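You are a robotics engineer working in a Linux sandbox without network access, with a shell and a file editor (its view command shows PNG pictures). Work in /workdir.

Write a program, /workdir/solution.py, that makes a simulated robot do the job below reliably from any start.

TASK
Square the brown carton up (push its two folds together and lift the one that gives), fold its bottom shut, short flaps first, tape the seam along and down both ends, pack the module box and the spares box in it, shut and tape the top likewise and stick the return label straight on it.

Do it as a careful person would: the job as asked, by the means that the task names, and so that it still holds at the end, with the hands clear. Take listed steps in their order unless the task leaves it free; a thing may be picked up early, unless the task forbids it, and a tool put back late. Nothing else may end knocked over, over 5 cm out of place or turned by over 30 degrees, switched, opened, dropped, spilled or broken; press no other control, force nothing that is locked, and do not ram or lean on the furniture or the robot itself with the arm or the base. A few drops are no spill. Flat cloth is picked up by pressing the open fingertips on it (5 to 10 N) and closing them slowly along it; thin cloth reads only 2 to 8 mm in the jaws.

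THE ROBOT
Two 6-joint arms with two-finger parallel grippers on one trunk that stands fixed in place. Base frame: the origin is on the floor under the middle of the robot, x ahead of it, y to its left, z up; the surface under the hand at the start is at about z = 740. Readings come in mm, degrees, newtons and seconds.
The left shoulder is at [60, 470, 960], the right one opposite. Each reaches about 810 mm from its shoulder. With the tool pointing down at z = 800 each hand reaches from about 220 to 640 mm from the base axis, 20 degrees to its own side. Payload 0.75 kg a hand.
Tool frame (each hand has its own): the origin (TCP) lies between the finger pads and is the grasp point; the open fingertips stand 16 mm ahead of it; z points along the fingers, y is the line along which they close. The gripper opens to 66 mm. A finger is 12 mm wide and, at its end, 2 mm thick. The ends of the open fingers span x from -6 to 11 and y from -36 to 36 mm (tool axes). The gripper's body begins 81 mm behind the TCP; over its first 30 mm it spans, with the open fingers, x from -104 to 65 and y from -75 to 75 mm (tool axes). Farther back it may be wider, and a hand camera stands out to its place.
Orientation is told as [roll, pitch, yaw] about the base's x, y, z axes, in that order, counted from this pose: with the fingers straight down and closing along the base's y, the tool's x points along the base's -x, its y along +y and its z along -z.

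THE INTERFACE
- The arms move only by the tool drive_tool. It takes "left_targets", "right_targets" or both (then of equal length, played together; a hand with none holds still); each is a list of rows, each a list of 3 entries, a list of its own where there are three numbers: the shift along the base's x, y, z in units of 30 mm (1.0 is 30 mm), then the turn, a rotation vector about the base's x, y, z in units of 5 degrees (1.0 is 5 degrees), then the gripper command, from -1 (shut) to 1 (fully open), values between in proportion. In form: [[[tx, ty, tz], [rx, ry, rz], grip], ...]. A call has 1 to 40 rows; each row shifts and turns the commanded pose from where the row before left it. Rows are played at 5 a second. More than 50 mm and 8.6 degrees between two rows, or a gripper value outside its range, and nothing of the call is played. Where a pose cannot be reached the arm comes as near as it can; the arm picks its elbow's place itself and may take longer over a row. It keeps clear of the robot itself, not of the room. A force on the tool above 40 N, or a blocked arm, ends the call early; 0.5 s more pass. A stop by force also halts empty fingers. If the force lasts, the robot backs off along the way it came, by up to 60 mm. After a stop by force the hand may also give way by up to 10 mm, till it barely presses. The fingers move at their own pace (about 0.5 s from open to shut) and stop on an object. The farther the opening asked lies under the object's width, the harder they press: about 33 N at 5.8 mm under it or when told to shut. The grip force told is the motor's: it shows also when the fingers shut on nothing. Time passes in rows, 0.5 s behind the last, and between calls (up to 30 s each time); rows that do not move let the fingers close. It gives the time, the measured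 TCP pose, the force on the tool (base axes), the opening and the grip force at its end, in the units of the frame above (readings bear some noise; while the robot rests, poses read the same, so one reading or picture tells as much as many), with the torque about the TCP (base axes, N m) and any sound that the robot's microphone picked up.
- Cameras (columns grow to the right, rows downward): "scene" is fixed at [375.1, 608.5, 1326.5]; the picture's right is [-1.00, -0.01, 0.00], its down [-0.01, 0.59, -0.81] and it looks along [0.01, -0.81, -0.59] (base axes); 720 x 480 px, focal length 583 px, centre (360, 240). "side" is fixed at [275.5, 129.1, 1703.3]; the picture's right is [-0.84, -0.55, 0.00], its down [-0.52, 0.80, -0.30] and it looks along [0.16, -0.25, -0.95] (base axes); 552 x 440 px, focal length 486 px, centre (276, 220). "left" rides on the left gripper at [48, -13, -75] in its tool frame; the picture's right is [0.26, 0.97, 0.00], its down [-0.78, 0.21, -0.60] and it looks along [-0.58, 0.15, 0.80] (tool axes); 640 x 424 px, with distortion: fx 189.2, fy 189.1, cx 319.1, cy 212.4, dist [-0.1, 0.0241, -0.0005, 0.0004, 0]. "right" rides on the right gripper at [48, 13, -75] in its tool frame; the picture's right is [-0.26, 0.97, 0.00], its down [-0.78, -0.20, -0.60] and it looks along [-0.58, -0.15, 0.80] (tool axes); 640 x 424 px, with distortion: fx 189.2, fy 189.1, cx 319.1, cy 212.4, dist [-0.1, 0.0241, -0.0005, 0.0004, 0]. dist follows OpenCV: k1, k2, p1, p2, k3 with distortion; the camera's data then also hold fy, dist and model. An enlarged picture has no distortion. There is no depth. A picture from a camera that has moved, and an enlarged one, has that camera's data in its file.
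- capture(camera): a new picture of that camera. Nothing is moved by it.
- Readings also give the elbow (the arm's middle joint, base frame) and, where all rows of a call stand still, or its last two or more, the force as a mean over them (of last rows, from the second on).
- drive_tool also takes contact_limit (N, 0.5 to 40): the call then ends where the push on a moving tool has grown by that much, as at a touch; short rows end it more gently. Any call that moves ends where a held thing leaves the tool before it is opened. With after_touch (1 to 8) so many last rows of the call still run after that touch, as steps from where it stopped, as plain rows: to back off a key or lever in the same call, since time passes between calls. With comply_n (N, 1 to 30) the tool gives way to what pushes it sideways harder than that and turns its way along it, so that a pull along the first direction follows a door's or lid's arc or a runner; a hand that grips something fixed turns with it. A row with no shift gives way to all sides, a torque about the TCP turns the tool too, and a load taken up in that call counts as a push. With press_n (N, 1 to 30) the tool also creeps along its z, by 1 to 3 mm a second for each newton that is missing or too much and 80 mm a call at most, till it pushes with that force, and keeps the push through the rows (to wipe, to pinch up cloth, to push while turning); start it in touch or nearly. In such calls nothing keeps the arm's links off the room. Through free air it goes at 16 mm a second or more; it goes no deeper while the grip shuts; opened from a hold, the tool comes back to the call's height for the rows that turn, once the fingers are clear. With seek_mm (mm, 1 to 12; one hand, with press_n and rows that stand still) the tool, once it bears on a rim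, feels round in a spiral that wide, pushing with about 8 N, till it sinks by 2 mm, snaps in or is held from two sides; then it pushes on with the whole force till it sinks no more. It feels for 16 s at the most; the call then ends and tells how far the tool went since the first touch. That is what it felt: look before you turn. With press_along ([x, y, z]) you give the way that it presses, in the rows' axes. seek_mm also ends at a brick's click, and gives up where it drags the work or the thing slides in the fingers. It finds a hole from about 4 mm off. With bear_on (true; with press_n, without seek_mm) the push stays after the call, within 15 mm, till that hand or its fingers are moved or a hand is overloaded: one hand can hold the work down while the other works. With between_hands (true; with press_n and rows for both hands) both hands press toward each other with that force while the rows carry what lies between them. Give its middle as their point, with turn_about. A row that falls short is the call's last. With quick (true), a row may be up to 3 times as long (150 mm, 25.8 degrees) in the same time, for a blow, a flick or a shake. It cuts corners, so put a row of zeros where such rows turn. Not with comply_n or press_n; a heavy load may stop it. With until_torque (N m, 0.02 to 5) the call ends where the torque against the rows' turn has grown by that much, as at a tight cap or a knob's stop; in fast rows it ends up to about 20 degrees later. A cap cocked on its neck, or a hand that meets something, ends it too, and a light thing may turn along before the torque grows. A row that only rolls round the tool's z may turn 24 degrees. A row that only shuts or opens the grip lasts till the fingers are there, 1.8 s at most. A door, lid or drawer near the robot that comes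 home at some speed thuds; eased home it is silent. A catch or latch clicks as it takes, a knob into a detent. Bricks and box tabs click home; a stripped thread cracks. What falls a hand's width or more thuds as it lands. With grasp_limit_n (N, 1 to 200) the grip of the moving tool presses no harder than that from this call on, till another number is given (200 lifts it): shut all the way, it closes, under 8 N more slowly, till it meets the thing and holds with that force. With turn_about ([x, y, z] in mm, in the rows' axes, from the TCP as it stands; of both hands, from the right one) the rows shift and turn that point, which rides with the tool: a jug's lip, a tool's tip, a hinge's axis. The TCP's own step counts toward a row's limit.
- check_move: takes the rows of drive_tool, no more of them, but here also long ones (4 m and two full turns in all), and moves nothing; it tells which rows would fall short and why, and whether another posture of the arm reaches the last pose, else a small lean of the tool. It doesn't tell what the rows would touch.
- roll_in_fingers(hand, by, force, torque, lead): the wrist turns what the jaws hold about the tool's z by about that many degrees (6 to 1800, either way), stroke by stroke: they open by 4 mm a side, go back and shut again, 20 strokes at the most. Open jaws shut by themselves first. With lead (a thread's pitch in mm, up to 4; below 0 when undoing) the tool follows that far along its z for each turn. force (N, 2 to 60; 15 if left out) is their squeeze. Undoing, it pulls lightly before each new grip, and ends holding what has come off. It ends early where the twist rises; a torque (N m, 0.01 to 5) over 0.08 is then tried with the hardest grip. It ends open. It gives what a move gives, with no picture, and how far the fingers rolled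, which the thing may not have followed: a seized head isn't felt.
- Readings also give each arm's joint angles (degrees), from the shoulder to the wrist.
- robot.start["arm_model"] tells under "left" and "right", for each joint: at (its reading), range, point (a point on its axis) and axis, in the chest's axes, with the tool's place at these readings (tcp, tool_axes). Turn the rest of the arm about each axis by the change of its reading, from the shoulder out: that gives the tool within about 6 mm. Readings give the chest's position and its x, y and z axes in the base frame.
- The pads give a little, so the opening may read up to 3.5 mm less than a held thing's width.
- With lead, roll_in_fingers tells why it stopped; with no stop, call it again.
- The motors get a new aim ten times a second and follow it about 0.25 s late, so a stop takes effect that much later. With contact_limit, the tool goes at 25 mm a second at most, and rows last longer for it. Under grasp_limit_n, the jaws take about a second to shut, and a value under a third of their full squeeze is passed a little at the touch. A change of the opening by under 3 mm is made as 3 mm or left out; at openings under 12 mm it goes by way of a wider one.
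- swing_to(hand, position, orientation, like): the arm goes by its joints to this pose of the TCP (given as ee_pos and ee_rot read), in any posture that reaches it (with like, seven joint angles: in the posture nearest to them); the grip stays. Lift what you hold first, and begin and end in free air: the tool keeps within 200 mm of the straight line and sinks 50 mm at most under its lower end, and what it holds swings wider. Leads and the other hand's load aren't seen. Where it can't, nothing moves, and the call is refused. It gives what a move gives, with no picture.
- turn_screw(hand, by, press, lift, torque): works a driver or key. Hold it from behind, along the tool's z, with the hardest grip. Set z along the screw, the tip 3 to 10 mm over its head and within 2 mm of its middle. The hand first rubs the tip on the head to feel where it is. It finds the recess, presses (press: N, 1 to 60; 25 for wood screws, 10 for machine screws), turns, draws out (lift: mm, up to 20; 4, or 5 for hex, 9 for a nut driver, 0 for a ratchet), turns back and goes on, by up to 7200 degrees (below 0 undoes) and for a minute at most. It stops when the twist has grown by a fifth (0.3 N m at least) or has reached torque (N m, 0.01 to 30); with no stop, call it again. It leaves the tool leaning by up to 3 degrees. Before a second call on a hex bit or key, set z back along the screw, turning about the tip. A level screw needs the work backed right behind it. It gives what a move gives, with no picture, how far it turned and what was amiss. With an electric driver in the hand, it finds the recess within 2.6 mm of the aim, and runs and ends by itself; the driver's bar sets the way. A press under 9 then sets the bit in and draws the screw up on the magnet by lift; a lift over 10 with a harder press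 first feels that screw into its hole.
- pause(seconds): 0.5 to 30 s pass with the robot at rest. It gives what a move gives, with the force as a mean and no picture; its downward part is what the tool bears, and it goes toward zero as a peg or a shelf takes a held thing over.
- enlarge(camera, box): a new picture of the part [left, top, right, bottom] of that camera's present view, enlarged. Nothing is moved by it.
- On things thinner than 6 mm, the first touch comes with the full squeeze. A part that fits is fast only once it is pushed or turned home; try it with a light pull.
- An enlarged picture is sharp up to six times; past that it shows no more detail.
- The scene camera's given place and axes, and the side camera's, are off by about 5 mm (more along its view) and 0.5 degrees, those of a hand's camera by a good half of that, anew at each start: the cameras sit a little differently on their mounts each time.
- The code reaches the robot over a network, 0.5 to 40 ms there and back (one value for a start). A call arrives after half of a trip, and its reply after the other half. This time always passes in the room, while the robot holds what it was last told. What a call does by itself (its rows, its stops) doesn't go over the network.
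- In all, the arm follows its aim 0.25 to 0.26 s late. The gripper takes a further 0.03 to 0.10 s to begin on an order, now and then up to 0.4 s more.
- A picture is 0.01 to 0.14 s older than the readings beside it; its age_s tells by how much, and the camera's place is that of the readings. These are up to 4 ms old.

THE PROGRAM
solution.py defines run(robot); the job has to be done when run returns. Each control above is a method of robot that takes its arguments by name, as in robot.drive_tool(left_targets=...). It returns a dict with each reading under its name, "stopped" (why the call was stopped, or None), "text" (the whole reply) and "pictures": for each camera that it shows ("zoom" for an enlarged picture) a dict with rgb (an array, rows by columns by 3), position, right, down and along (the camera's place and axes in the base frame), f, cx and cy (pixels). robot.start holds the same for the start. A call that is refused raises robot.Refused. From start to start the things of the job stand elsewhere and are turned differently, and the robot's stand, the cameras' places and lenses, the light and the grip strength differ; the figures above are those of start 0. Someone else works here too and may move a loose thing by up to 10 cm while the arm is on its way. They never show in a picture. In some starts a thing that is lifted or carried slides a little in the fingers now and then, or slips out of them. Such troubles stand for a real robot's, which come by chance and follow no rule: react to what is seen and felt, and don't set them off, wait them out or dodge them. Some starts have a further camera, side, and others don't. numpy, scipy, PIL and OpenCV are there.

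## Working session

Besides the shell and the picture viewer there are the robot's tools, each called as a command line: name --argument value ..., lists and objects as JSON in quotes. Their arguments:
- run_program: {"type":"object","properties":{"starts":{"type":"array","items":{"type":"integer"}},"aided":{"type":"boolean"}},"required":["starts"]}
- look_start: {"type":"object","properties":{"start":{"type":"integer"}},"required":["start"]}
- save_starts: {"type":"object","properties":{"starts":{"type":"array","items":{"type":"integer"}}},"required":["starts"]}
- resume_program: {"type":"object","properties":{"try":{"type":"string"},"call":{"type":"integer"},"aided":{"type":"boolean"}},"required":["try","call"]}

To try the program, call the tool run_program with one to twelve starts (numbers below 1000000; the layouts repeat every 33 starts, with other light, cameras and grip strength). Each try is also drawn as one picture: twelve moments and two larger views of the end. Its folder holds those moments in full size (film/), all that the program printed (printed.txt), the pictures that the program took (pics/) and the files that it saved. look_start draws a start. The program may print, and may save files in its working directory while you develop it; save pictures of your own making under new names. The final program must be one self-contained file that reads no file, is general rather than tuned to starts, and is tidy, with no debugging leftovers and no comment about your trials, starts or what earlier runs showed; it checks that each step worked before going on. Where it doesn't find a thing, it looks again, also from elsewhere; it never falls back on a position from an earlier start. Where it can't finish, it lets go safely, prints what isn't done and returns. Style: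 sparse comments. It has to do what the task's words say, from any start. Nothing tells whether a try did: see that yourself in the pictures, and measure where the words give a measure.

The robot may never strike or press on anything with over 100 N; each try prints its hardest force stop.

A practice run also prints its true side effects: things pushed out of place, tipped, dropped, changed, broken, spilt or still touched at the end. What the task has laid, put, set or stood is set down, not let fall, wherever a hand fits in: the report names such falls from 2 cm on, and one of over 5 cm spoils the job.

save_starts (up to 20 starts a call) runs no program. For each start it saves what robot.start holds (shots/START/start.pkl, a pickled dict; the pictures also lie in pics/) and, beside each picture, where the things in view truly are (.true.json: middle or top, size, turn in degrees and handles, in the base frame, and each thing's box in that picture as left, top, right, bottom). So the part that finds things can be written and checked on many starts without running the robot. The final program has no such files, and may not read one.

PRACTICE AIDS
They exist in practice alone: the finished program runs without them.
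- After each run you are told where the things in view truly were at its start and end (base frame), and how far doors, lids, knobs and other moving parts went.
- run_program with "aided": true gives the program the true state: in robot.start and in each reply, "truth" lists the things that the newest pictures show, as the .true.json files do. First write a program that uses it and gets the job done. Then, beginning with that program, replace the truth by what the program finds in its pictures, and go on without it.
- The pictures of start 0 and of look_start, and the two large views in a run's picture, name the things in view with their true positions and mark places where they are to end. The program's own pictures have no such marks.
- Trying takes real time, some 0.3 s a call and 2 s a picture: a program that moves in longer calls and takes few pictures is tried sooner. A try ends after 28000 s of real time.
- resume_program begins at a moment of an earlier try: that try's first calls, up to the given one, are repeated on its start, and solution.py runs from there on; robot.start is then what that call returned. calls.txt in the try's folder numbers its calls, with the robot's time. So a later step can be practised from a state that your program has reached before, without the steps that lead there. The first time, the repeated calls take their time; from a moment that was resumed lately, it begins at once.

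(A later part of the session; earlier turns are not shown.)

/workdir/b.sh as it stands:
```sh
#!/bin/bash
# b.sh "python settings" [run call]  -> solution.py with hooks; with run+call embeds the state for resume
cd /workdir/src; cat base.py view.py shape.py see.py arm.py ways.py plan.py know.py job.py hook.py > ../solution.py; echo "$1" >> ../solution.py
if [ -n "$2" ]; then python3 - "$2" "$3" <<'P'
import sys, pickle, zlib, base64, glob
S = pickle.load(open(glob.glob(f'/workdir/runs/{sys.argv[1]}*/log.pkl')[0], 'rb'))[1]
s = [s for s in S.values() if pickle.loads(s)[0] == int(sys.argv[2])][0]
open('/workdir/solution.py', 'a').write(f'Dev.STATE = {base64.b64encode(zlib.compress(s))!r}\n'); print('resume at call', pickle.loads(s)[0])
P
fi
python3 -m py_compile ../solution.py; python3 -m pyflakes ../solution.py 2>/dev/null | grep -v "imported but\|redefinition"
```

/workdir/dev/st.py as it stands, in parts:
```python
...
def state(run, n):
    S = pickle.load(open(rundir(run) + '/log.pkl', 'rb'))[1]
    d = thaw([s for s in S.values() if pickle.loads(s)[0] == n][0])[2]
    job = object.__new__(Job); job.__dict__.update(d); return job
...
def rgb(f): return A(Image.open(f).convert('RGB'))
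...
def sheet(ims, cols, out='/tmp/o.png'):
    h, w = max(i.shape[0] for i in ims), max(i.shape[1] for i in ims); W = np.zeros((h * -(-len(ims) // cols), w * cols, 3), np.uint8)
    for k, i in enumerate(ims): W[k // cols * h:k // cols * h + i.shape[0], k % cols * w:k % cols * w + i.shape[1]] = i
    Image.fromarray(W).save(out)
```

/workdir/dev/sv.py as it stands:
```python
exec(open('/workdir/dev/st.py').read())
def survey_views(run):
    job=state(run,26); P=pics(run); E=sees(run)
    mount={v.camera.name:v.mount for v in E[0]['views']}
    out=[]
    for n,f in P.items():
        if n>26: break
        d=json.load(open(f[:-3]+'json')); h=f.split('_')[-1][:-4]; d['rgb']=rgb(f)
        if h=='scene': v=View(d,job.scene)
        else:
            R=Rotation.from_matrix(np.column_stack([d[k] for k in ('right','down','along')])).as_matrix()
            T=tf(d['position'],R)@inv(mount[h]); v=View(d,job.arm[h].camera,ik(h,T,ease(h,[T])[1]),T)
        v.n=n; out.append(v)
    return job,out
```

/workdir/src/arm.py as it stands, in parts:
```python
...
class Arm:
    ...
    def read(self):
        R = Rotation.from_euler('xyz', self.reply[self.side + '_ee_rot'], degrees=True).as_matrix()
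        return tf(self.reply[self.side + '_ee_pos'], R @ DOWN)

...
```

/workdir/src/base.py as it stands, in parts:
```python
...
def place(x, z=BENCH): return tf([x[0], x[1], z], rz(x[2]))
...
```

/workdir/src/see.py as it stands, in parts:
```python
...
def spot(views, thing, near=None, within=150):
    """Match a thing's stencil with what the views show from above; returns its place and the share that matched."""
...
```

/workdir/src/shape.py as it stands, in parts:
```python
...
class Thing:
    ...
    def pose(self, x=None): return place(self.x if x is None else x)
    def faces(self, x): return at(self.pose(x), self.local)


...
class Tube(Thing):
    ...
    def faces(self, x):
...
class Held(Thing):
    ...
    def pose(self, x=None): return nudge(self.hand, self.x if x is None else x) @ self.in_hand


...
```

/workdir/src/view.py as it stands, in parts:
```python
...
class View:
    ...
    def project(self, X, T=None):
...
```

View /tmp/o.png

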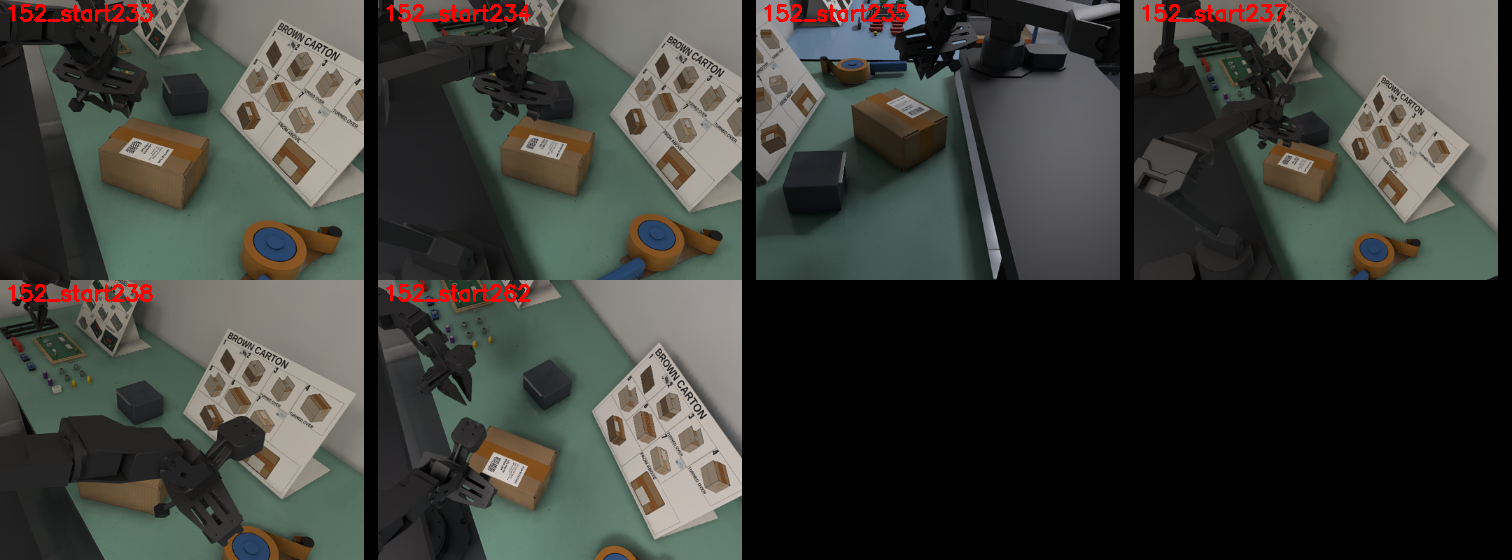

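```bash
cd /workdir; ./b.sh "Dev.tries = 8; Dev.last = 3"; tail -3 solution.py; cat L S | head -30
```

```text
    job.roll_on_end = tape
    watch_tape(job)
Dev.tries = 8; Dev.last = 3
#!/bin/bash
# L run from [to]
awk -v a=${2:-0} -v b=${3:-9999} '{n=substr($1,2)+0; if (n>=a && n<=b) print}' runs/$1*/log.txt | grep -v "tour:" | sed -e 's/ 0d / /g; s/-0\b/0/g; s/ w0.0//g; s/w66.0/o/g; s/w65.[0-9]/o/g; s/(the readings are.*//' | cut -c1-${W:-200}
#!/bin/bash
# S n : steps and troubles of the last n runs
cd /workdir; date; for r in $(ls -t runs | head -$1); do echo "== $r $(grep STEP runs/$r/log.txt | sed 's/\[\([0-9]*\)\] STEP \([0-9]*\).*/\2@\1/' | tr '\n' ' ')"; grep "TROUB\|CRASH\|HELD label\|SEE label \[" runs/$r/log.txt | sed 's/(the readings are from//' | cut -c1-190; done
```

run_program --starts '[237]' --aided true

```text
start 237: the program ran to its end; ended at 587 s after 301 calls; force stops 0; side effects: none; picture: runs/153_start237/film.png
truly, at the start (base frame, mm): brown carton middle [412.0, -171.0, 742.0], turned -133.0 degrees; module box middle [279.0, 4.0, 755.0], turned 14.0 degrees; brown carton inside top [382.0, -142.0, 813.0], turned -133.0 degrees; spares box middle [323.0, 116.0, 756.0], turned 84.0 degrees; return label middle [462.0, 28.0, 815.0], turned -81.0 degrees; brown carton back top flap middle [377.0, -330.0, 751.0], turned to 0.0 degrees (shut 90.0, open 0.0); brown carton front top flap middle [473.0, -229.0, 742.0], turned to 0.0 degrees (shut 90.0, open 0.0); brown carton right top flap middle [353.0, -349.0, 744.0], turned to -0.0 degrees (shut 90.0, open 0.0); brown carton left top flap middle [491.0, -204.0, 748.0], turned to 0.0 degrees (shut 90.0, open 0.0); leaflet middle [695.0, -242.0, 873.0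], turned -89.0 degrees; blue tape gun middle [396.0, -548.0, 769.0], turned 18.0 degrees; brown carton back wall middle [316.0, -272.0, 751.0], turned to 178.0 degrees (shut 90.0, open 0.0); label feeder middle [494.0, 33.0, 777.0], turned -81.0 degrees; brown carton right wall middle [295.0, -294.0, 744.0], turned to 2.0 degrees (shut 90.0, open 0.0); brown carton left wall middle [433.0, -149.0, 748.0], turned to 2.0 degrees (shut 90.0, open 0.0); brown carton left bottom flap middle [375.0, -94.0, 748.0], turned to 0.0 degrees (shut 90.0, open 0.0)
truly, at the end (base frame, mm): brown carton middle [311.0, -215.0, 859.0], turned -47.0 degrees; module box middle [415.0, 199.0, 755.0], turned -22.0 degrees; brown carton inside top [363.0, -166.0, 901.0], turned -47.0 degrees; spares box middle [294.0, 137.0, 756.0], turned 158.0 degrees; return label middle [462.0, 28.0, 815.0], turned -81.0 degrees; brown carton left bottom flap middle [317.0, -115.0, 903.0], turned to 90.0 degrees (shut 90.0, open 0.0); brown carton back bottom flap middle [386.0, -138.0, 907.0], turned to 90.3 degrees (shut 90.0, open 0.0); brown carton left wall middle [292.0, -90.0, 859.0], turned to 91.8 degrees (shut 90.0, open 0.0); brown carton front bottom flap middle [337.0, -191.0, 907.0], turned to 90.3 degrees (shut 90.0, open 0.0); brown carton right bottom flap middle [406.0, -213.0, 903.0], turned to 90.0 degrees (shut 90.0, open 0.0); brown carton back wall middle [412.0, -113.0, 859.0], turned to 88.2 degrees (shut 90.0, open 0.0); brown carton right wall middle [432.0, -238.0, 859.0], turned to 91.8 degrees (shut 90.0, open 0.0); brown carton left top flap middle [292.0, -90.0, 779.0], turned to -0.0 degrees (shut 90.0, open 0.0); brown carton back top flap middle [412.0, -114.0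, 775.0], turned to 1.4 degrees (shut 90.0, open 0.0); brown carton right top flap middle [432.0, -239.0, 779.0], turned to -0.1 degrees (shut 90.0, open 0.0); brown carton front top flap middle [312.0, -215.0, 775.0], turned to 1.5 degrees (shut 90.0, open 0.0)
truly, parts that move: brown carton back top flap turns from 90 (shut) to 0 (open) degrees: 0 at the start, -2.7 to 3 on the way, 1.4 at the end; brown carton front top flap turns from 90 (shut) to 0 (open) degrees: 0 at the start, 0 to 9.1 on the way, 1.5 at the end; brown carton right top flap turns from 90 (shut) to 0 (open) degrees: -0 at the start, -0.1 to -0 on the way, -0.1 at the end; brown carton left top flap turns from 90 (shut) to 0 (open) degrees: 0 at the start, 0 to 0 on the way, -0 at the end; brown carton back wall turns from 90 (shut) to 0 (open) degrees: 178 at the start, 45 to 178 on the way, 88.2 at the end; brown carton right wall turns from 90 (shut) to 0 (open) degrees: 2 at the start, 2 to 135 on the way, 91.8 at the end; brown carton left wall turns from 90 (shut) to 0 (open) degrees: 2 at the start, 2 to 135 on the way, 91.8 at the end; brown carton left bottom flap turns from 90 (shut) to 0 (open) degrees: 0 at the start, 0 to 109.4 on the way, 90 at the end
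```

```bash
cd /workdir; cp keep/final_v5.py solution.py; ./S 1; python3 - <<'E'
def load(d):
    L = [l.split() for l in open(f'/workdir/runs/{d}/calls.txt') if l[0].isdigit()]
    return [(int(l[0]), float(l[1]), l[3]) for l in L]
a, b = load('152_start237'), load('153_start237')
def show(a, lo, hi):
    out = []
    for (n0, t0, _), (n, t, w) in zip(a, a[1:]):
        if lo <= n <= hi: out.append(f'{n}:c' if w == 'capture' else f'{n}:{t - t0:.1f}')
    print(' '.join(out))
show(a, 165, 330); print(); show(b, 165, 301)
E
```

```text
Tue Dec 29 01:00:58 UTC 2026
== 153_start237 0@0 1@26 2@154 3@177 
165:5.6 166:1.3 167:1.6 168:2.7 169:7.9 170:5.5 171:c 172:c 173:c 174:1.9 175:7.8 176:c 177:c 178:c 179:3.1 180:c 181:c 182:c 183:3.2 184:1.1 185:1.1 186:3.0 187:1.3 188:2.6 189:c 190:c 191:c 192:6.6 193:0.9 194:1.8 195:1.5 196:3.2 197:2.1 198:2.0 199:1.1 200:6.2 201:c 202:c 203:c 204:2.1 205:1.1 206:1.3 207:1.4 208:1.2 209:1.1 210:1.4 211:0.7 212:1.4 213:0.9 214:1.0 215:0.9 216:7.4 217:c 218:c 219:c 220:2.1 221:1.1 222:1.2 223:1.1 224:1.4 225:0.9 226:1.0 227:0.9 228:1.2 229:1.3 230:1.4 231:6.6 232:c 233:c 234:c 235:9.6 236:8.6 237:3.0 238:c 239:c 240:c 241:3.6 242:1.2 243:0.9 244:1.0 245:0.9 246:c 247:c 248:c 249:2.3 250:1.7 251:1.8 252:8.6 253:4.4 254:c 255:c 256:c 257:14.1 258:0.9 259:1.8 260:1.5 261:2.0 262:1.3 263:1.3 264:6.4 265:c 266:c 267:c 268:2.0 269:0.9 270:1.4 271:1.3 272:0.9 273:2.2 274:0.9 275:1.0 276:0.9 277:7.4 278:c 279:c 280:c 281:2.0 282:0.9 283:1.2 284:1.4 285:1.0 286:0.9 287:1.0 288:1.0 289:1.3 290:1.4 291:6.6 292:c 293:c 294:c 295:9.2 296:8.7 297:2.5 298:c 299:c 300:c 301:6.2 302:c 303:c 304:c 305:2.0 306:0.9 307:c 308:c 309:c 310:3.0 311:2.0 312:2.0 313:c 314:9.1 315:8.6 316:2.1 317:c 318:c 319:c 320:2.6 321:0.9 322:1.0 323:1.4 324:1.3 325:2.0 326:2.9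 327:2.6 328:1.3 329:3.2 330:1.1

165:c 166:c 167:4.2 168:1.7 169:5.6 170:1.4 171:1.5 172:2.8 173:7.8 174:5.6 175:c 176:c 177:c 178:1.8 179:7.8 180:c 181:c 182:c 183:2.9 184:c 185:c 186:c 187:3.1 188:0.9 189:1.2 190:3.0 191:1.4 192:2.5 193:c 194:c 195:c 196:6.4 197:1.0 198:1.7 199:1.6 200:3.1 201:2.3 202:1.9 203:1.2 204:6.2 205:c 206:c 207:c 208:2.5 209:1.2 210:1.3 211:1.4 212:1.2 213:1.1 214:1.4 215:0.7 216:1.4 217:0.9 218:1.0 219:0.9 220:7.6 221:c 222:c 223:c 224:2.6 225:1.0 226:1.1 227:1.2 228:1.3 229:1.0 230:0.9 231:1.0 232:1.1 233:1.4 234:1.3 235:6.6 236:c 237:c 238:c 239:9.7 240:8.7 241:2.7 242:c 243:c 244:c 245:6.5 246:c 247:c 248:c 249:2.0 250:c 251:c 252:c 253:2.8 254:2.0 255:2.0 256:c 257:9.1 258:8.6 259:5.9 260:c 261:c 262:c 263:3.1 264:0.9 265:1.0 266:0.9 267:1.4 268:1.3 269:2.0 270:3.0 271:2.5 272:1.4 273:3.3 274:1.2 275:2.5 276:1.4 277:1.3 278:8.2 279:3.8 280:2.9 281:1.4 282:1.7 283:1.2 284:5.0 285:1.3 286:1.1 287:8.7 288:3.9 289:1.2 290:1.5 291:1.6 292:1.3 293:8.9 294:2.5 295:c 296:c 297:c 298:12.9 299:c 300:c 301:c
```

```bash
cd /workdir; W=230 ./L 153_start237 239 256; ls runs/152_start237/pics | sed -n 1,400p | awk -F_ '$1>=236 && $1<=256' | tr '\n' ' '; python3 - <<'E'
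import sys, glob
exec(open('/workdir/dev/st.py').read())
fs = sorted(glob.glob('/workdir/runs/152_start237/pics/*.png'))
print(len(fs), fs[100:104])
E
```

```text
[239] take_g:1843 r [277 -258 1046] e[-2 -1 0] F[5 3 2] w49.5
[240] grasp:1516 r [433 -488 875] e[70 58 64] 27d F[-5 2 3] w49.5
[241] grasp:1516 r [359 -545 807] e[-4 1 -3] 1d F[4 -1 7] w49.5
[244] SEE tape gun [401 -549 18] m0.85 s114 err [5 -1 0] z769 t0
[245] grasp:1516 r [374 -577 810] e[-2 -2 -1] F[-4 4 3] w49.5
[248] SEE tape gun [401 -550 18] m0.82 s125 err [5 -2 0] z769 t0
[249] grasp:1517 r [375 -576 781] e[0 -1 -2] F[-5 2 6] w49.5
[252] SEE tape gun [401 -550 18] m0.79 s123 err [5 -2 0] z769 t0
[253] grasp:1520 r [374 -576 753] e[-1 0 -2] F[-3 2 6] w49.5
[254] grasp:1523 r [374 -576 753] e[-1 -1 -1] F[-3 2 5] w21.8
[255] lift:1532 r [377 -575 812] e[0 0 1] F[6 -4 -14] w21.8
[255] MARK tape
[256] HELD tape gun m0.65 [2.8 0 0.3] [0.6 -9.1 0.2] err centre [5 -2 -1] handle [6 -3 -1]
245_left.json 245_left.png 246_right.json 246_right.png 247_scene.json 247_scene.png 264 ['/workdir/runs/152_start237/pics/322_right.png', '/workdir/runs/152_start237/pics/323_scene.png', '/workdir/runs/152_start237/pics/327_left.png', '/workdir/runs/152_start237/pics/328_right.png']
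```

```bash
cd /workdir; python3 - <<'E'
import sys, glob, json
exec(open('/workdir/dev/st.py').read())
d = '/workdir/runs/152_start237/pics/'
fs = sorted(glob.glob(d + '*.png')); names = [f.split('/')[-1] for f in fs]
print([n for n in names if 225 <= int(n[:3]) <= 275])
d2 = '/workdir/runs/153_start237/pics/'; print([f.split('/')[-1] for f in sorted(glob.glob(d2 + '*.png'))][-16:])
print(open('/workdir/runs/152_start237/calls.txt').read()[:300])
E
```

```text
['228_left.png', '229_right.png', '230_scene.png', '245_left.png', '246_right.png', '247_scene.png', '260_left.png', '261_right.png', '262_scene.png', '266_left.png', '267_right.png', '268_scene.png', '274_left.png', '275_right.png']
['275_left.png', '276_right.png', '277_scene.png', '279_left.png', '280_right.png', '281_scene.png', '285_right.png', '290_left.png', '291_right.png', '292_scene.png', '328_left.png', '329_right.png', '330_scene.png', '332_left.png', '333_right.png', '334_scene.png']
1 3.2 s drive_tool
2 3.2 s capture
3 3.3 s capture
4 11.5 s drive_tool
5 11.5 s capture
6 11.6 s capture
7 11.6 s capture
8 20.2 s drive_tool
9 21.4 s drive_tool
10 21.4 s capture
11 21.5 s capture
12 29.9 s drive_tool
13 29.9 s capture
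14 30.0 s capture
15 30.0 s capture
16 38.6 s drive_tool
17 38.
```

```bash
cd /workdir; python3 - <<'E'
import sys, glob, json
exec(open('/workdir/dev/st.py').read())
def caps(r):
    n = [int(l.split()[0]) for l in open(f'/workdir/runs/{r}/calls.txt') if 'capture' in l]
    fs = sorted(glob.glob(f'/workdir/runs/{r}/pics/*.png')); fs = fs[len(fs) - len(n):]
    return dict(zip(n, fs))
a, b = caps('152_start237'), caps('153_start237')
ims = []
for f in [a[239], a[247], a[248], a[256], b[251], b[252]]:
    im = rgb(f); j = json.load(open(f[:-4] + '.json')); print(f, np.round(j.get('position', [0])), np.round(j.get('along', [0]), 2))
    ims.append(cv2.resize(im, (480, 320)))
sheet(ims, 3)
E
```

```text
/workdir/runs/152_start237/pics/267_right.png [ 325. -556.  910.] [ 0.3  0.1 -0.9]
/workdir/runs/152_start237/pics/275_right.png [ 340. -561.  891.] [ 0.2  0.1 -1. ]
/workdir/runs/152_start237/pics/276_scene.png [    3. -1029.  1661.] [ 0.3  0.7 -0.6]
/workdir/runs/152_start237/pics/284_scene.png [    3. -1029.  1661.] [ 0.3  0.7 -0.6]
/workdir/runs/153_start237/pics/280_right.png [ 360. -596.  885.] [ 0.1  0.2 -1. ]
/workdir/runs/153_start237/pics/281_scene.png [    3. -1029.  1661.] [ 0.3  0.7 -0.6]
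```

View /tmp/o.png

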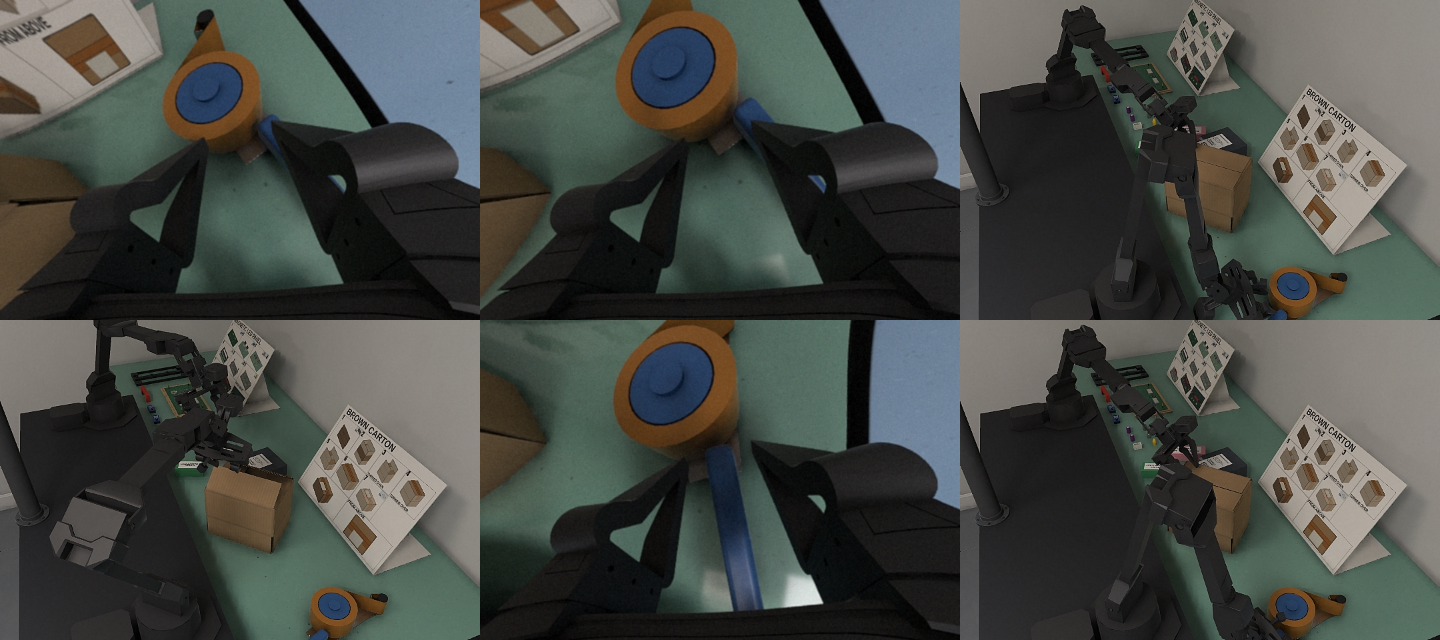

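```bash
cd /workdir; grep -n "gun" runs/153_start237/log.txt | head -12 | cut -c1-220; sed -n 1,192p src/see.py
```

```text
190:[244] SEE tape gun [401 -549 18] m0.85 s114 err [5 -1 -0] z769 t0
192:[248] SEE tape gun [401 -550 18] m0.82 s125 err [5 -2 0] z769 t0
194:[252] SEE tape gun [401 -550 18] m0.79 s123 err [5 -2 0] z769 t0
199:[256] HELD tape gun m0.65 [2.8 -0 0.3] [0.6 -9.1 -0.2] err centre [5 -2 -1] handle [6 -3 -1]
203:[262] HELD tape gun m0.84 [-0.3 -0.1 -0.1] [0.1 -0 0.1] err centre [-0 3 -3] handle [0 4 -3]

# ---------------------------------------------------------------- finding things

CELL = 5.0
GRID = np.dstack(np.meshgrid(np.arange(100, 801, CELL), np.arange(-800, 701, CELL), indexing='ij'))


def level(z): return np.dstack([GRID, np.full(GRID.shape[:2], z)])


def cells(image, P):
    """The values of a map of the bench at these points."""
    i = np.clip(np.rint((P[..., :2] - GRID[0, 0]) / CELL), 0, A(GRID.shape[:2]) - 1).astype(int)
    return image[i[..., 0], i[..., 1]]


def spot(views, thing, near=None, within=150):
    """Match a thing's stencil with what the views show from above; returns its place and the share that matched."""
    shown = sum(v.shows(level(BENCH + thing.level)) for v in views)
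    known = np.max([TINTED, colours('white')] + [c for c, _ in thing.stencil], axis=0)
    plan = shown / np.maximum(shown @ known, 0.7 + 0.1 * len(views))[..., None]
    maps = [(plan @ c).astype(np.float32) for c, _ in thing.stencil]
    likely = cv2.blur(maps[0], (21, 21))[::2, ::2] * (1 if near is None else norm(GRID[::2, ::2] - near[:2]) < within)
    P = GRID[::2, ::2][likely >= max(0.3 * likely.max(), 0.01)]
    best = A([0.0, 0, 0]), 0.0
    for yaw in np.arange(-180, thing.period - 180, 7.5) if len(P) else ():
        shares = [cells(m, P[:, None] + points @ rz(yaw)[:2, :2].T).mean(1) for m, (_, points) in zip(maps, thing.stencil)]
        share = np.prod(shares, axis=0)**(1 / len(maps))
        if share.max() > best[1]:
            best = A([*P[share.argmax()], yaw]), share.max()
    return best


def first_hit(faces, eye, rays):
    """The nearest face that each ray meets (-1 for none), and how far along the ray."""
    n = np.cross(faces[:, 2] - faces[:, 0], faces[:, 3] - faces[:, 1])
    slope = rays @ n.T
    t = ((faces[:, 0] - eye) * n).sum(1) / np.where(np.abs(slope) < 1e-9, 1e-9, slope)
    hit = t > 0
    for i in range(4):
        m = np.cross(n, faces[:, (i + 1) % 4] - faces[:, i])
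        hit &= ((eye - faces[:, i]) * m).sum(1) + t * (rays @ m.T) >= 0
    t = np.where(hit, t, np.inf)
    return np.where(hit.any(1), t.argmin(1), -1), t.min(1)


def on_edges(faces, edge, s):
    a, b = faces.reshape(-1, 3)[edge], np.roll(faces, -1, 1).reshape(-1, 3)[edge]
    return a + s[:, None] * (b - a)


def outline(view, T, faces, kinds):
    """Points where a face borders on another surface: edge, place along it, pixel and outward normal."""
    eye, side = T[:3, 3], (np.roll(faces, -1, 1) - faces).reshape(-1, 3)
    count = np.minimum(norm(side) * view.f[0] / np.maximum(norm(faces.reshape(-1, 3) + side / 2 - eye), 60) / 6 + 0.7, 30).astype(int)
    edge = np.repeat(np.arange(len(side)), count)
    s = (np.arange(len(edge)) - np.repeat(np.cumsum(count) - count, count) + 0.5) / np.repeat(count, count)
    X = on_edges(faces, edge, s)
    uv = view.project(X, T)
    keep = ((X - eye) @ T[:3, 2] > 0.45 * norm(X - eye)) & (uv > 5).all(1) & (uv < A(view.rgb.shape[1::-1]) - 6).all(1)
    edge, s, X, uv = edge[keep], s[keep], X[keep], uv[keep]
    out = np.cross(side[edge], X - eye)
    out *= (0.02 / np.maximum(norm(out), 1e-9) * np.sign(((X - faces.mean(1)[edge // 4]) * out).sum(1)))[:, None]
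    inner, outer = (first_hit(faces, eye, X - eye + k * out)[0] for k in (-1, 1))
    keep = (inner == edge // 4) & ((outer < 0) | (kinds[outer] != kinds[inner])) & INSIDE[kinds[inner]].any(1)
    along = view.project(X + 0.01 * side[edge], T) - uv
    normal = along[:, ::-1] * [1, -1] / np.maximum(norm(along), 1e-9)[:, None]
    normal *= np.sign(((view.project(X + out, T) - uv) * normal).sum(1))[:, None]
    return edge[keep], s[keep], uv[keep], normal[keep]


def find_edges(view, uv, normal, kinds, reach, w=3):
    """How far along each normal the edge lies in the picture, how clear it is, and whether the place is in plain view."""
    t = np.arange(-reach - w, reach + w + 1.0)
    P, side = uv[:, None] + t[:, None] * normal[:, None], normal[:, None, ::-1] * [1, -1]
    line = sum(sample(view.image(), P + k * side) for k in (-1, 0, 1)) / 3
    own, other = (np.einsum('ijk,ik->ij', line[..., :-3], m[kinds]) for m in (INSIDE, OUTSIDE))
    n = len(t) - 2 * w
    score = sum(own[:, k:k + n] for k in range(w)) * sum(other[:, w + 1 + k:w + 1 + k + n] for k in range(w)) / w**2
    t, step = t[w:-w], norm(line[:, w + 1:w + 1 + n, -3:] - line[:, w - 1:w - 1 + n, -3:])**2
    best = (score * np.exp(-0.2 * (t / reach)**2)).argmax(1)
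    step *= np.abs(np.arange(n) - best[:, None]) <= 2
    return (step * t).sum(1) / np.maximum(step.sum(1), 1e-6), score[np.arange(len(uv)), best], (own + other).mean(1) > 0.7


def jacobian(f, x):
    r = f(x)
    return r, np.column_stack([(f(x + 0.01 * e) - r) / 0.01 for e in np.eye(len(x))])


def fit(views, things, cameras=(), reaches=(16, 10, 6, 4, 3), others=()):
    """Move the things, and correct the cameras, till the outlines lie on the edges in the pictures."""
    x = np.concatenate([t.x for t in things] + [c.error for c in cameras])
    prior = np.concatenate([t.x for t in things] + [0 * c.error for c in cameras])
    sigma = np.concatenate([t.sigma for t in [*things, *cameras]])
    cuts, free = np.cumsum([len(t.sigma) for t in [*things, *cameras]])[:-1], sigma > 0
    kinds = np.concatenate([t.kinds for t in [*things, *others]])
    owner = np.concatenate([[i] * len(t.kinds) for i, t in enumerate([*things, *others])])

    def scene(values):
        x[free] = values
        parts = np.split(x, cuts)
        errors = dict(zip(cameras, parts[len(things):]))
        return (np.concatenate([t.faces(p) for t, p in zip(things, parts)] + [t.faces(t.x) for t in others]),
                [v.pose(errors.get(v.camera)) for v in views])

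    def misses(values):
        faces, poses = scene(values)
        return np.concatenate([((v.project(on_edges(faces, edge, s), T) - uv) * normal).sum(1)
                               for v, T, (edge, s, uv, normal, _) in zip(views, poses, found)])

    now = x[free]
    for reach in reaches:
        faces, poses = scene(now)
        found, absent = [], []
        for v, T in zip(views, poses):
            edge, s, uv, normal = outline(v, T, faces, kinds)
            off, score, plain = find_edges(v, uv, normal, kinds[edge // 4], reach) if len(uv) else (s, s, s > 0)
            absent += list(owner[edge // 4][plain & (score <= 0.25)])
            keep = (score > 0.25) & (owner[edge // 4] < len(things))
            found.append([a[keep] for a in (edge, s, uv + off[:, None] * normal, normal, score)])
        score = np.concatenate([f[4] for f in found])
        r, J = jacobian(misses, now)
        step = 0 * now
        for c in np.geomspace(reach, max(0.8, reach / 6), 8):
            weight = score / (1 + ((r + J @ step) / c)**2)**2 / max(1.5, reach / 3)**2
            H = (J.T * weight) @ J + np.diag(sigma[free]**-2.0)
            step = -np.linalg.solve(H, (J.T * weight) @ r + (now - prior[free]) / sigma[free]**2)
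        now = now + step
    x[free] = now
    good = owner[np.concatenate([f[0] for f in found]) // 4][np.abs(r + J @ step) < 2]
    for i, (thing, part) in enumerate(zip(things, np.split(x, cuts))):
        thing.x, thing.support = part, int((good == i).sum())
        thing.match = thing.support / (thing.support + absent.count(i) + 5)
    for camera, part in zip(cameras, np.split(x, cuts)[len(things):]):
        camera.error = part


def align(views, things):
    """A first correction of the cameras, from where each picture by itself shows the things."""
    cameras = list(dict.fromkeys(v.camera for v in views))
    seen = []
    for v in views:
        for i, thing in enumerate(things):
            x, share = spot([v], thing)
            if share > 0.72:
                X = at(place(x), [*thing.stencil[0][1].mean(0), thing.level])
                seen.append((v, i, v.project(X), X))
    start = A([np.median([X for _, k, _, X in seen if k == i] or [np.zeros(3)], axis=0) for i in range(len(things))])
    sigma = np.concatenate([np.tile([60, 60, 1], len(things))] + [c.sigma + 1e-6 for c in cameras])

    def misses(u):
        x = u * sigma
        errors, places = dict(zip(cameras, x[start.size:].reshape(len(cameras), -1))), start + x[:start.size].reshape(-1, 3)
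        return np.concatenate([(v.project(places[i], v.pose(errors[v.camera])) - uv) * 150 / v.f for v, i, uv, _ in seen])

    if len(seen) < 8:
        return
    u = np.zeros(len(sigma))
    for c in (30, 20, 10, 6, 4, 4):
        r, J = jacobian(misses, u)
        weight = np.repeat(1 / (1 + (norm(r.reshape(-1, 2)) / c)**2)**2, 2) / 4
        u -= np.linalg.solve((J.T * weight) @ J + np.eye(len(u)), (J.T * weight) @ r + u)
    for camera, error in zip(cameras, (u * sigma)[start.size:].reshape(len(cameras), -1)):
        camera.error = error


def heights(views, things):
    """The bench's front edge, and how high whatever else may stand: space is free where bench shows through it."""
    Z = A([1, 15, 30, 45, 65, 90, 120, 160, 210, 280.0])
    free = np.zeros((len(Z), *GRID.shape[:2]), bool)
    beside = cv2.dilate(Room(0 * GRID[..., 0], things).reliefs[..., -1], np.ones((7, 7))) > 0
    for v in views:
        bench, T = (v.image()[..., :-3] @ colours('bench') > 0.7).astype(np.uint8), v.pose()
        known = bench.copy()
        for face in np.concatenate([t.faces(t.x) for t in things]):
            if ((face - T[:3, 3]) @ T[:3, 2] > 0.4 * norm(face - T[:3, 3])).all():
                rim = v.project(rims(face[None], 20), T).round().astype(np.int32)
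                cv2.polylines(cv2.fillPoly(known, [rim], 1), [rim], True, 1, 9)
        clear = cv2.erode(np.dstack([bench, known]), np.ones((5, 5))).astype(np.float32)
        for i, z in enumerate(Z):
            seen = sample(clear, np.clip(v.project(level(BENCH + z), T), -9, 9999)) > 0.9
            free[i] |= np.where(beside, seen[..., 1], seen[..., 0])
    free[0] &= free[1]  # shiny parts mirror the bench in their sides
    free[-1] = True
    x, y = GRID[:, 0, 0], GRID[0, :, 1]
    bench = cv2.morphologyEx(free[0].astype(np.uint8), cv2.MORPH_OPEN, np.ones((7, 7)))
    front = np.median(x[bench[:, np.abs(y + 100) < 300].argmax(0)])
    right = y[bench[np.abs(x - front - 150) < 100].argmax(1)].max()
    return front, (Z[free.argmax(0)] - 1) * (GRID > [front + 20, right + 30]).all(-1)
```

```bash
cd /workdir; grep -n "def tape_gun" -A22 src/shape.py; cat > /tmp/h1.py <<'E'
exec(open('/workdir/dev/sv.py').read())
r = '153_start237'
j = state(r, 26); print('survey', j.gun.x.round(1), j.gun.match, j.gun.sigma)
j = state(r, 177); print(j.gun.x.round(1))
j2, V = survey_views(r); j2.gun.x = j.gun.x
print(spot(V, j.gun))
ims = []
for v in V:
    uv = v.project(j.gun.faces(j.gun.x).reshape(-1, 3)); c = uv.mean(0)
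    if 0 < c[0] < v.rgb.shape[1] and 0 < c[1] < v.rgb.shape[0] and (place(j.gun.x)[:3, 3] - v.pose()[:3, 3]) @ v.pose()[:3, 2] > 0:
        im = np.ascontiguousarray(v.rgb.astype(np.uint8))
        for f in j.gun.faces(j.gun.x): cv2.polylines(im, [v.project(f).astype(np.int32)], True, (255, 0, 0))
        im = cv2.copyMakeBorder(im, 100, 100, 100, 100, 0); x, y = c.astype(int)
        ims.append(cv2.resize(im[y:y + 200, x:x + 200], (300, 300)))
sheet(ims, 5)
E
python3 /tmp/h1.py
```

```text
72:def tape_gun():
73-    mid = A([0, 0, 29])
74-    strip = block(mid, [105, 1, 48]) @ rz(-42).T + [112, -3, 0]
75-    plate = A([[[-45, -30, 2], [135, -58, 2], [60, 30, 2], [-45, 12, 2]]], float)
76-    return Thing('tape gun', 360,
77-                 [('blue', block(HANDLE + mid, [128, 19.5, 30])), ('tape', drum(ROLL, 53.8, 5, 53)), ('blue', drum(ROLL, 37, 52, 53.5)),
78-                  ('other', drum(ROLLER, 12.5, 5, 53, 8)), ('other', strip), ('other', plate)],
79-                 [(colours('tape'), circle(ROLL[:2], 47)), (colours('blue'), circle(ROLL[:2], 22)),
80-                  (colours('blue'), border(HANDLE[:2], (110, 6))), (SURFACES['blue'][1], border(HANDLE[:2] - [15, 0], (135, 60)))], 45.0)
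81-
82-
83-def label_feeder():
84-    return Thing('label feeder', 360, [('dark', block([0, 37, 37], [118, 108, 74])), ('white', block([0, 0, 75], [64.5, 101, 0.4]))],
85-                 [(colours('white', 'grey'), border(0, (52, 88))), (colours('dark'), border([0, 44], (96, 76))[10:]),
86-                  (TINTED, border([0, 20], (165, 185)))], 75.0)
87-
88-
89-def held_label():
90-    """It droops from the fingertips, which are at its origin."""
91-    y, z = A([-15.5, 18, 51, 84]), [0, 0, -6.1, -13.5]
92-    P = np.stack([np.column_stack([0 * y + x, y, z]) for x in (-32.5, 32.5)], 1)
93-    return Thing('label', 180, [('white', np.concatenate([P[:-1], P[1:, ::-1]], 1))])
94-
survey [ 396.8 -533.1   -7. ] 0.6625874125874126 [15. 15.  8.]
[ 396.8 -533.1   -7. ]
(array([ 400. , -530. ,   -7.5]), np.float32(0.6124331))
```

View /tmp/o.png

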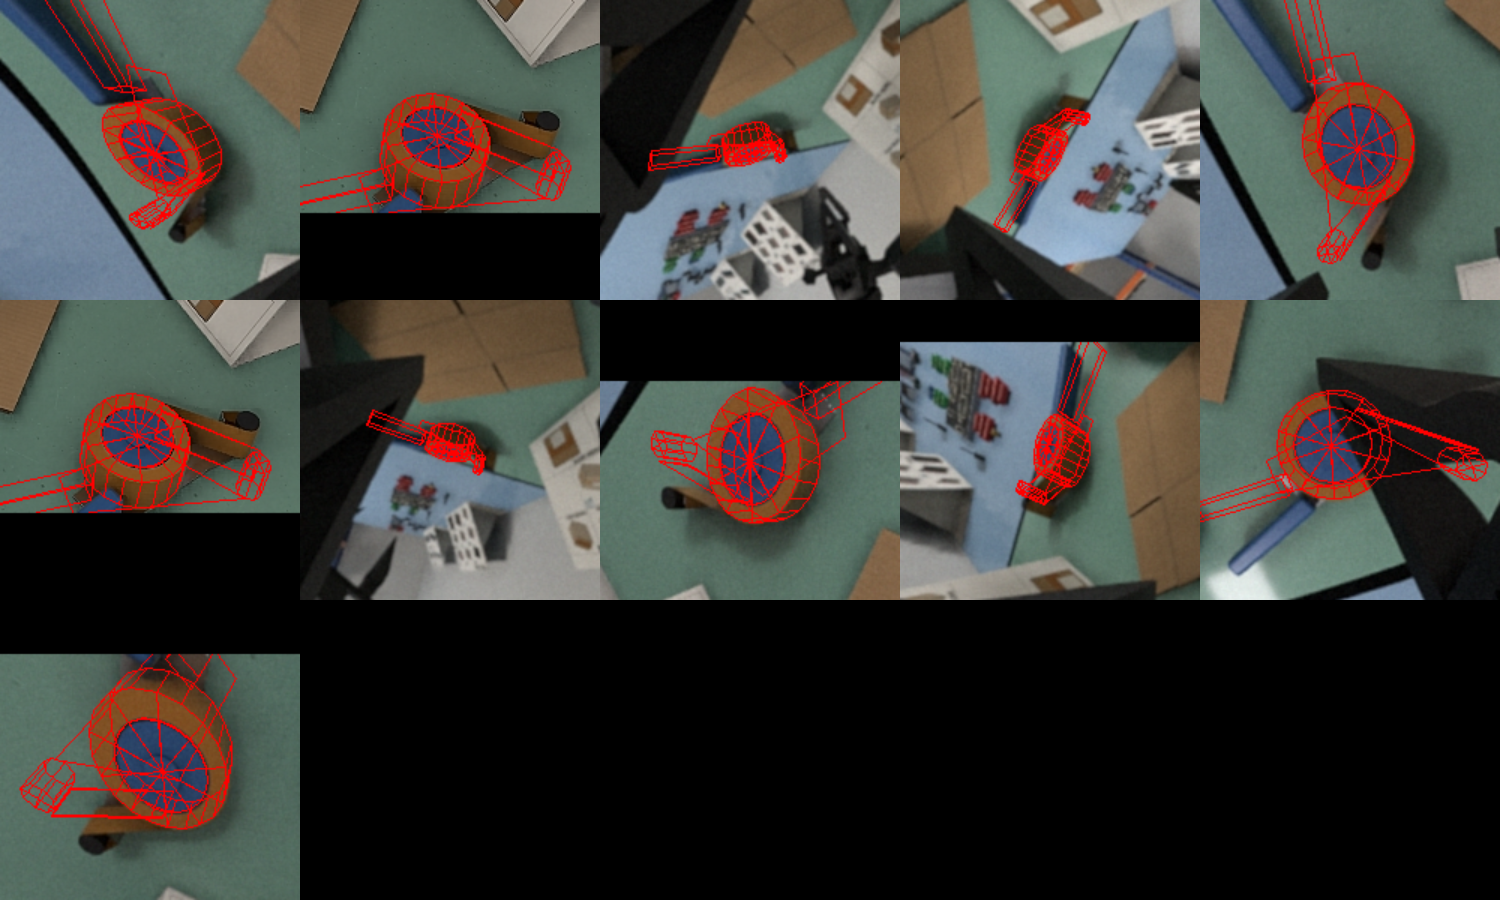

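```bash
cd /workdir; cmp solution.py keep/final_v5.py && echo same; wc -l src/*.py; cat /tmp/h1.py; cat src/know.py
```

```text
same
   246 src/arm.py
   196 src/base.py
   207 src/hook.py
   641 src/job.py
   138 src/know.py
   168 src/plan.py
   221 src/see.py
   197 src/shape.py
    24 src/t_sv.py
    90 src/view.py
   242 src/ways.py
  2370 total
exec(open('/workdir/dev/sv.py').read())
r = '153_start237'
j = state(r, 26); print('survey', j.gun.x.round(1), j.gun.match, j.gun.sigma)
j = state(r, 177); print(j.gun.x.round(1))
j2, V = survey_views(r); j2.gun.x = j.gun.x
print(spot(V, j.gun))
ims = []
for v in V:
    uv = v.project(j.gun.faces(j.gun.x).reshape(-1, 3)); c = uv.mean(0)
    if 0 < c[0] < v.rgb.shape[1] and 0 < c[1] < v.rgb.shape[0] and (place(j.gun.x)[:3, 3] - v.pose()[:3, 3]) @ v.pose()[:3, 2] > 0:
        im = np.ascontiguousarray(v.rgb.astype(np.uint8))
        for f in j.gun.faces(j.gun.x): cv2.polylines(im, [v.project(f).astype(np.int32)], True, (255, 0, 0))
        im = cv2.copyMakeBorder(im, 100, 100, 100, 100, 0); x, y = c.astype(int)
        ims.append(cv2.resize(im[y:y + 200, x:x + 200], (300, 300)))
sheet(ims, 5)

# ---------------------------------------------------------------- keeping track of things

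SURVEY = [(((400, 220), 400, -10, 10, 0), ((380, -200), 400, 20, 10, 0)),
          (((400, 120), 400, -40, 25, 80), ((400, -170), 400, 80, 30, 50)),
          (((420, 100), 400, -10, 30, -70), ((400, -170), 380, 100, 35, -70)),
          (((400, -80), 400, -90, 30, -90), ((460, -480), 360, 0, 8, 0)),
          (((400, -120), 400, -80, 35, 0), ((450, -450), 380, -10, 25, 90)),
          (((400, -80), 380, -100, 40, 110), ((400, -300), 400, 100, 30, 150)),
          (((350, 20), 330, -50, 5, 90), ((400, -350), 380, 60, 35, 0))]


class Watcher(Arms):
    def __init__(self, robot):
        super().__init__(robot)
        self.carton, self.gun, self.feeder = flat_carton(), tape_gun(), label_feeder()
        self.boxes = [box('module box', 'pink', (160, 52, 30)), box('spares box', 'green', (95, 50, 32))]
        self.away, self.attempt = [], 0

    def things(self, *without):
        gone = [t.name for t in (*without, *self.away)]
        return [t for t in (self.carton, *self.boxes, self.gun, self.feeder) if t.name not in gone]

    def room(self, *without): return Room(self.unknown, self.things(*without))
    def looks(self): return [self.look(camera) for camera in (*HANDS, 'scene')]

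    def tour(self, floor=None, higher=0):
        views = []
        for i, pair in enumerate(SURVEY):
            self.enter(floor, **{h: [eye([*p, BENCH + higher], *r)] for h, (p, *r) in zip(HANDS, pair)})
            views += self.looks() if i in (1, 3) else [self.look(h) for h in HANDS]
        return views

    def survey(self):
        """Find all things, and from them what is amiss in the arms and cameras."""
        cameras, things = [self.left.camera, self.right.camera, self.scene], self.things()
        for higher in (0, 50):
            views = self.tour(920, higher)
            for camera in cameras:
                camera.balance([v.rgb for v in views if v.camera is camera])
            align(views, things[:4])
            for thing in things:
                thing.x, thing.match = spot(views, thing)
            if min(t.match for t in things) > 0.35:
                fit(views, things, cameras)
                if min(t.match for t in things) > 0.5:
                    break
        else:
            raise Trouble(f'the {min(things, key=lambda t: t.match).name} is not to be seen')
        for arm in self.arm.values():
            arm.calibrate()
        self.front, self.unknown = heights(views, things)
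        self.station = plan_station(self.room(self.carton, *self.boxes), self.front)

    def locate(self, thing, views, within=130):
        """Fit the thing to these views, from its last place and else from where it is spotted; tells if it was seen."""
        old, results = thing.x, []
        for afresh in (False, True):
            if afresh:
                x, share = spot(views, thing, old, within)
                if share < 0.35:
                    break
                thing.x = np.r_[x[:2], old[2] + wrap(x[2] - old[2], thing.period), old[3:]]
            fit(views, [thing], others=self.things(thing))
            results.append((thing.support * thing.match, thing.match, thing.x))
            if thing.match > 0.8:
                break
        thing.score, thing.match, x = max(results, key=lambda r: r[0])
        thing.x = x if thing.match > 0.5 else old
        return thing.match > 0.5

    def likeliest(self, views, variants, within=130):
        """The variant of a thing that fits best, if any does; the first is the one expected."""
        found = [t for t in variants if self.locate(t, views, within)]
        return max(found, key=lambda t: t.score * (1.1 if t is variants[0] else 1), default=None)

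    def lookout(self, h, thing, avoid=None):
        way = easiest(h, lookouts(h, thing.faces(thing.x).mean((0, 1))), 12 + 3 * self.attempt, self.room(), avoid)
        return way if ease(h, way)[0] > 1 else [HOME[h]]

    def stand_by(self, h, thing, way=()):
        """Bring that hand where it sees the thing and leaves the other one free to go its way."""
        busy = self.arm[other(h)]
        self.enter(**{h: self.lookout(h, thing, swept(busy.side, way or [busy.goal], busy.outline))})

    def find(self, thing, *variants):
        """Look for a thing from both sides, and else everywhere; returns the variant of it that fits best."""
        h = HANDS[int(thing.x[1] > 0)]
        first = self.lookout(h, thing)
        self.enter(**{h: first, other(h): self.lookout(other(h), thing, swept(h, first))})
        for within in (250, 999):
            found = self.likeliest(self.looks() if within < 999 else self.tour(higher=70), [thing, *variants], within)
            if found:
                return found
        raise Trouble(f'the {thing.name} is not to be seen')

    def review(self):
        """See which state the carton is in."""
        seen = self.find(self.carton, *variants(self.carton))
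        self.carton = flat_carton(seen.x[:3]) if seen.state == 'lying' and seen.x[3] < 7 else seen

    def confirm(self, thing):
        """A last look before the hand touches the thing."""
        old = thing.x
        if self.locate(thing, self.looks()) and norm(thing.x[:3] - old[:3]) > 10:
            raise Trouble(f'the {thing.name} has moved')
        thing.x = old

    def approach(self, thing, plan, idle=None):
        """Go to the start of the ways that plan() gives, and from there plan again with a new look at the thing."""
        ways = plan()
        for i in range(4):
            x, taken = thing.x, dict(ways)
            if idle:
                busy = self.arm[other(idle)]
                taken[idle] = self.lookout(idle, thing, swept(busy.side, ways[busy.side], busy.outline))
            self.enter(**taken)
            if not self.locate(thing, self.looks()):
                self.find(thing)
            elif norm(thing.x[:3] - x[:3]) < 2 * i:
                thing.x = x
                return ways
            ways = plan()
            if all(norm(way[0][:3, 3] - self.arm[h].goal[:3, 3]) < 25 and norm(turn_between(way[0], self.arm[h].goal)) < 14
                   for h, way in ways.items()):
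                self.enter(0, **ways)
                return ways
        raise Trouble(f'the {thing.name} does not stay in one place')

    def in_hand(self, h, thing, grip, *cameras):
        """The thing's pose in the tool's frame as these cameras see it, from the expected one."""
        views = [self.look(camera) for camera in cameras]
        guesses = [Held(thing, self.arm[h].pose(), grip, pitch) for pitch in (0, -9, 9)]
        for held in guesses:
            fit(views, [held], others=self.things())
        held = max(guesses, key=lambda t: t.support * t.match * (1.1 if t is guesses[0] else 1))
        thing.match = held.match
        return inv(held.hand) @ held.pose() if held.match > 0.5 else grip
```

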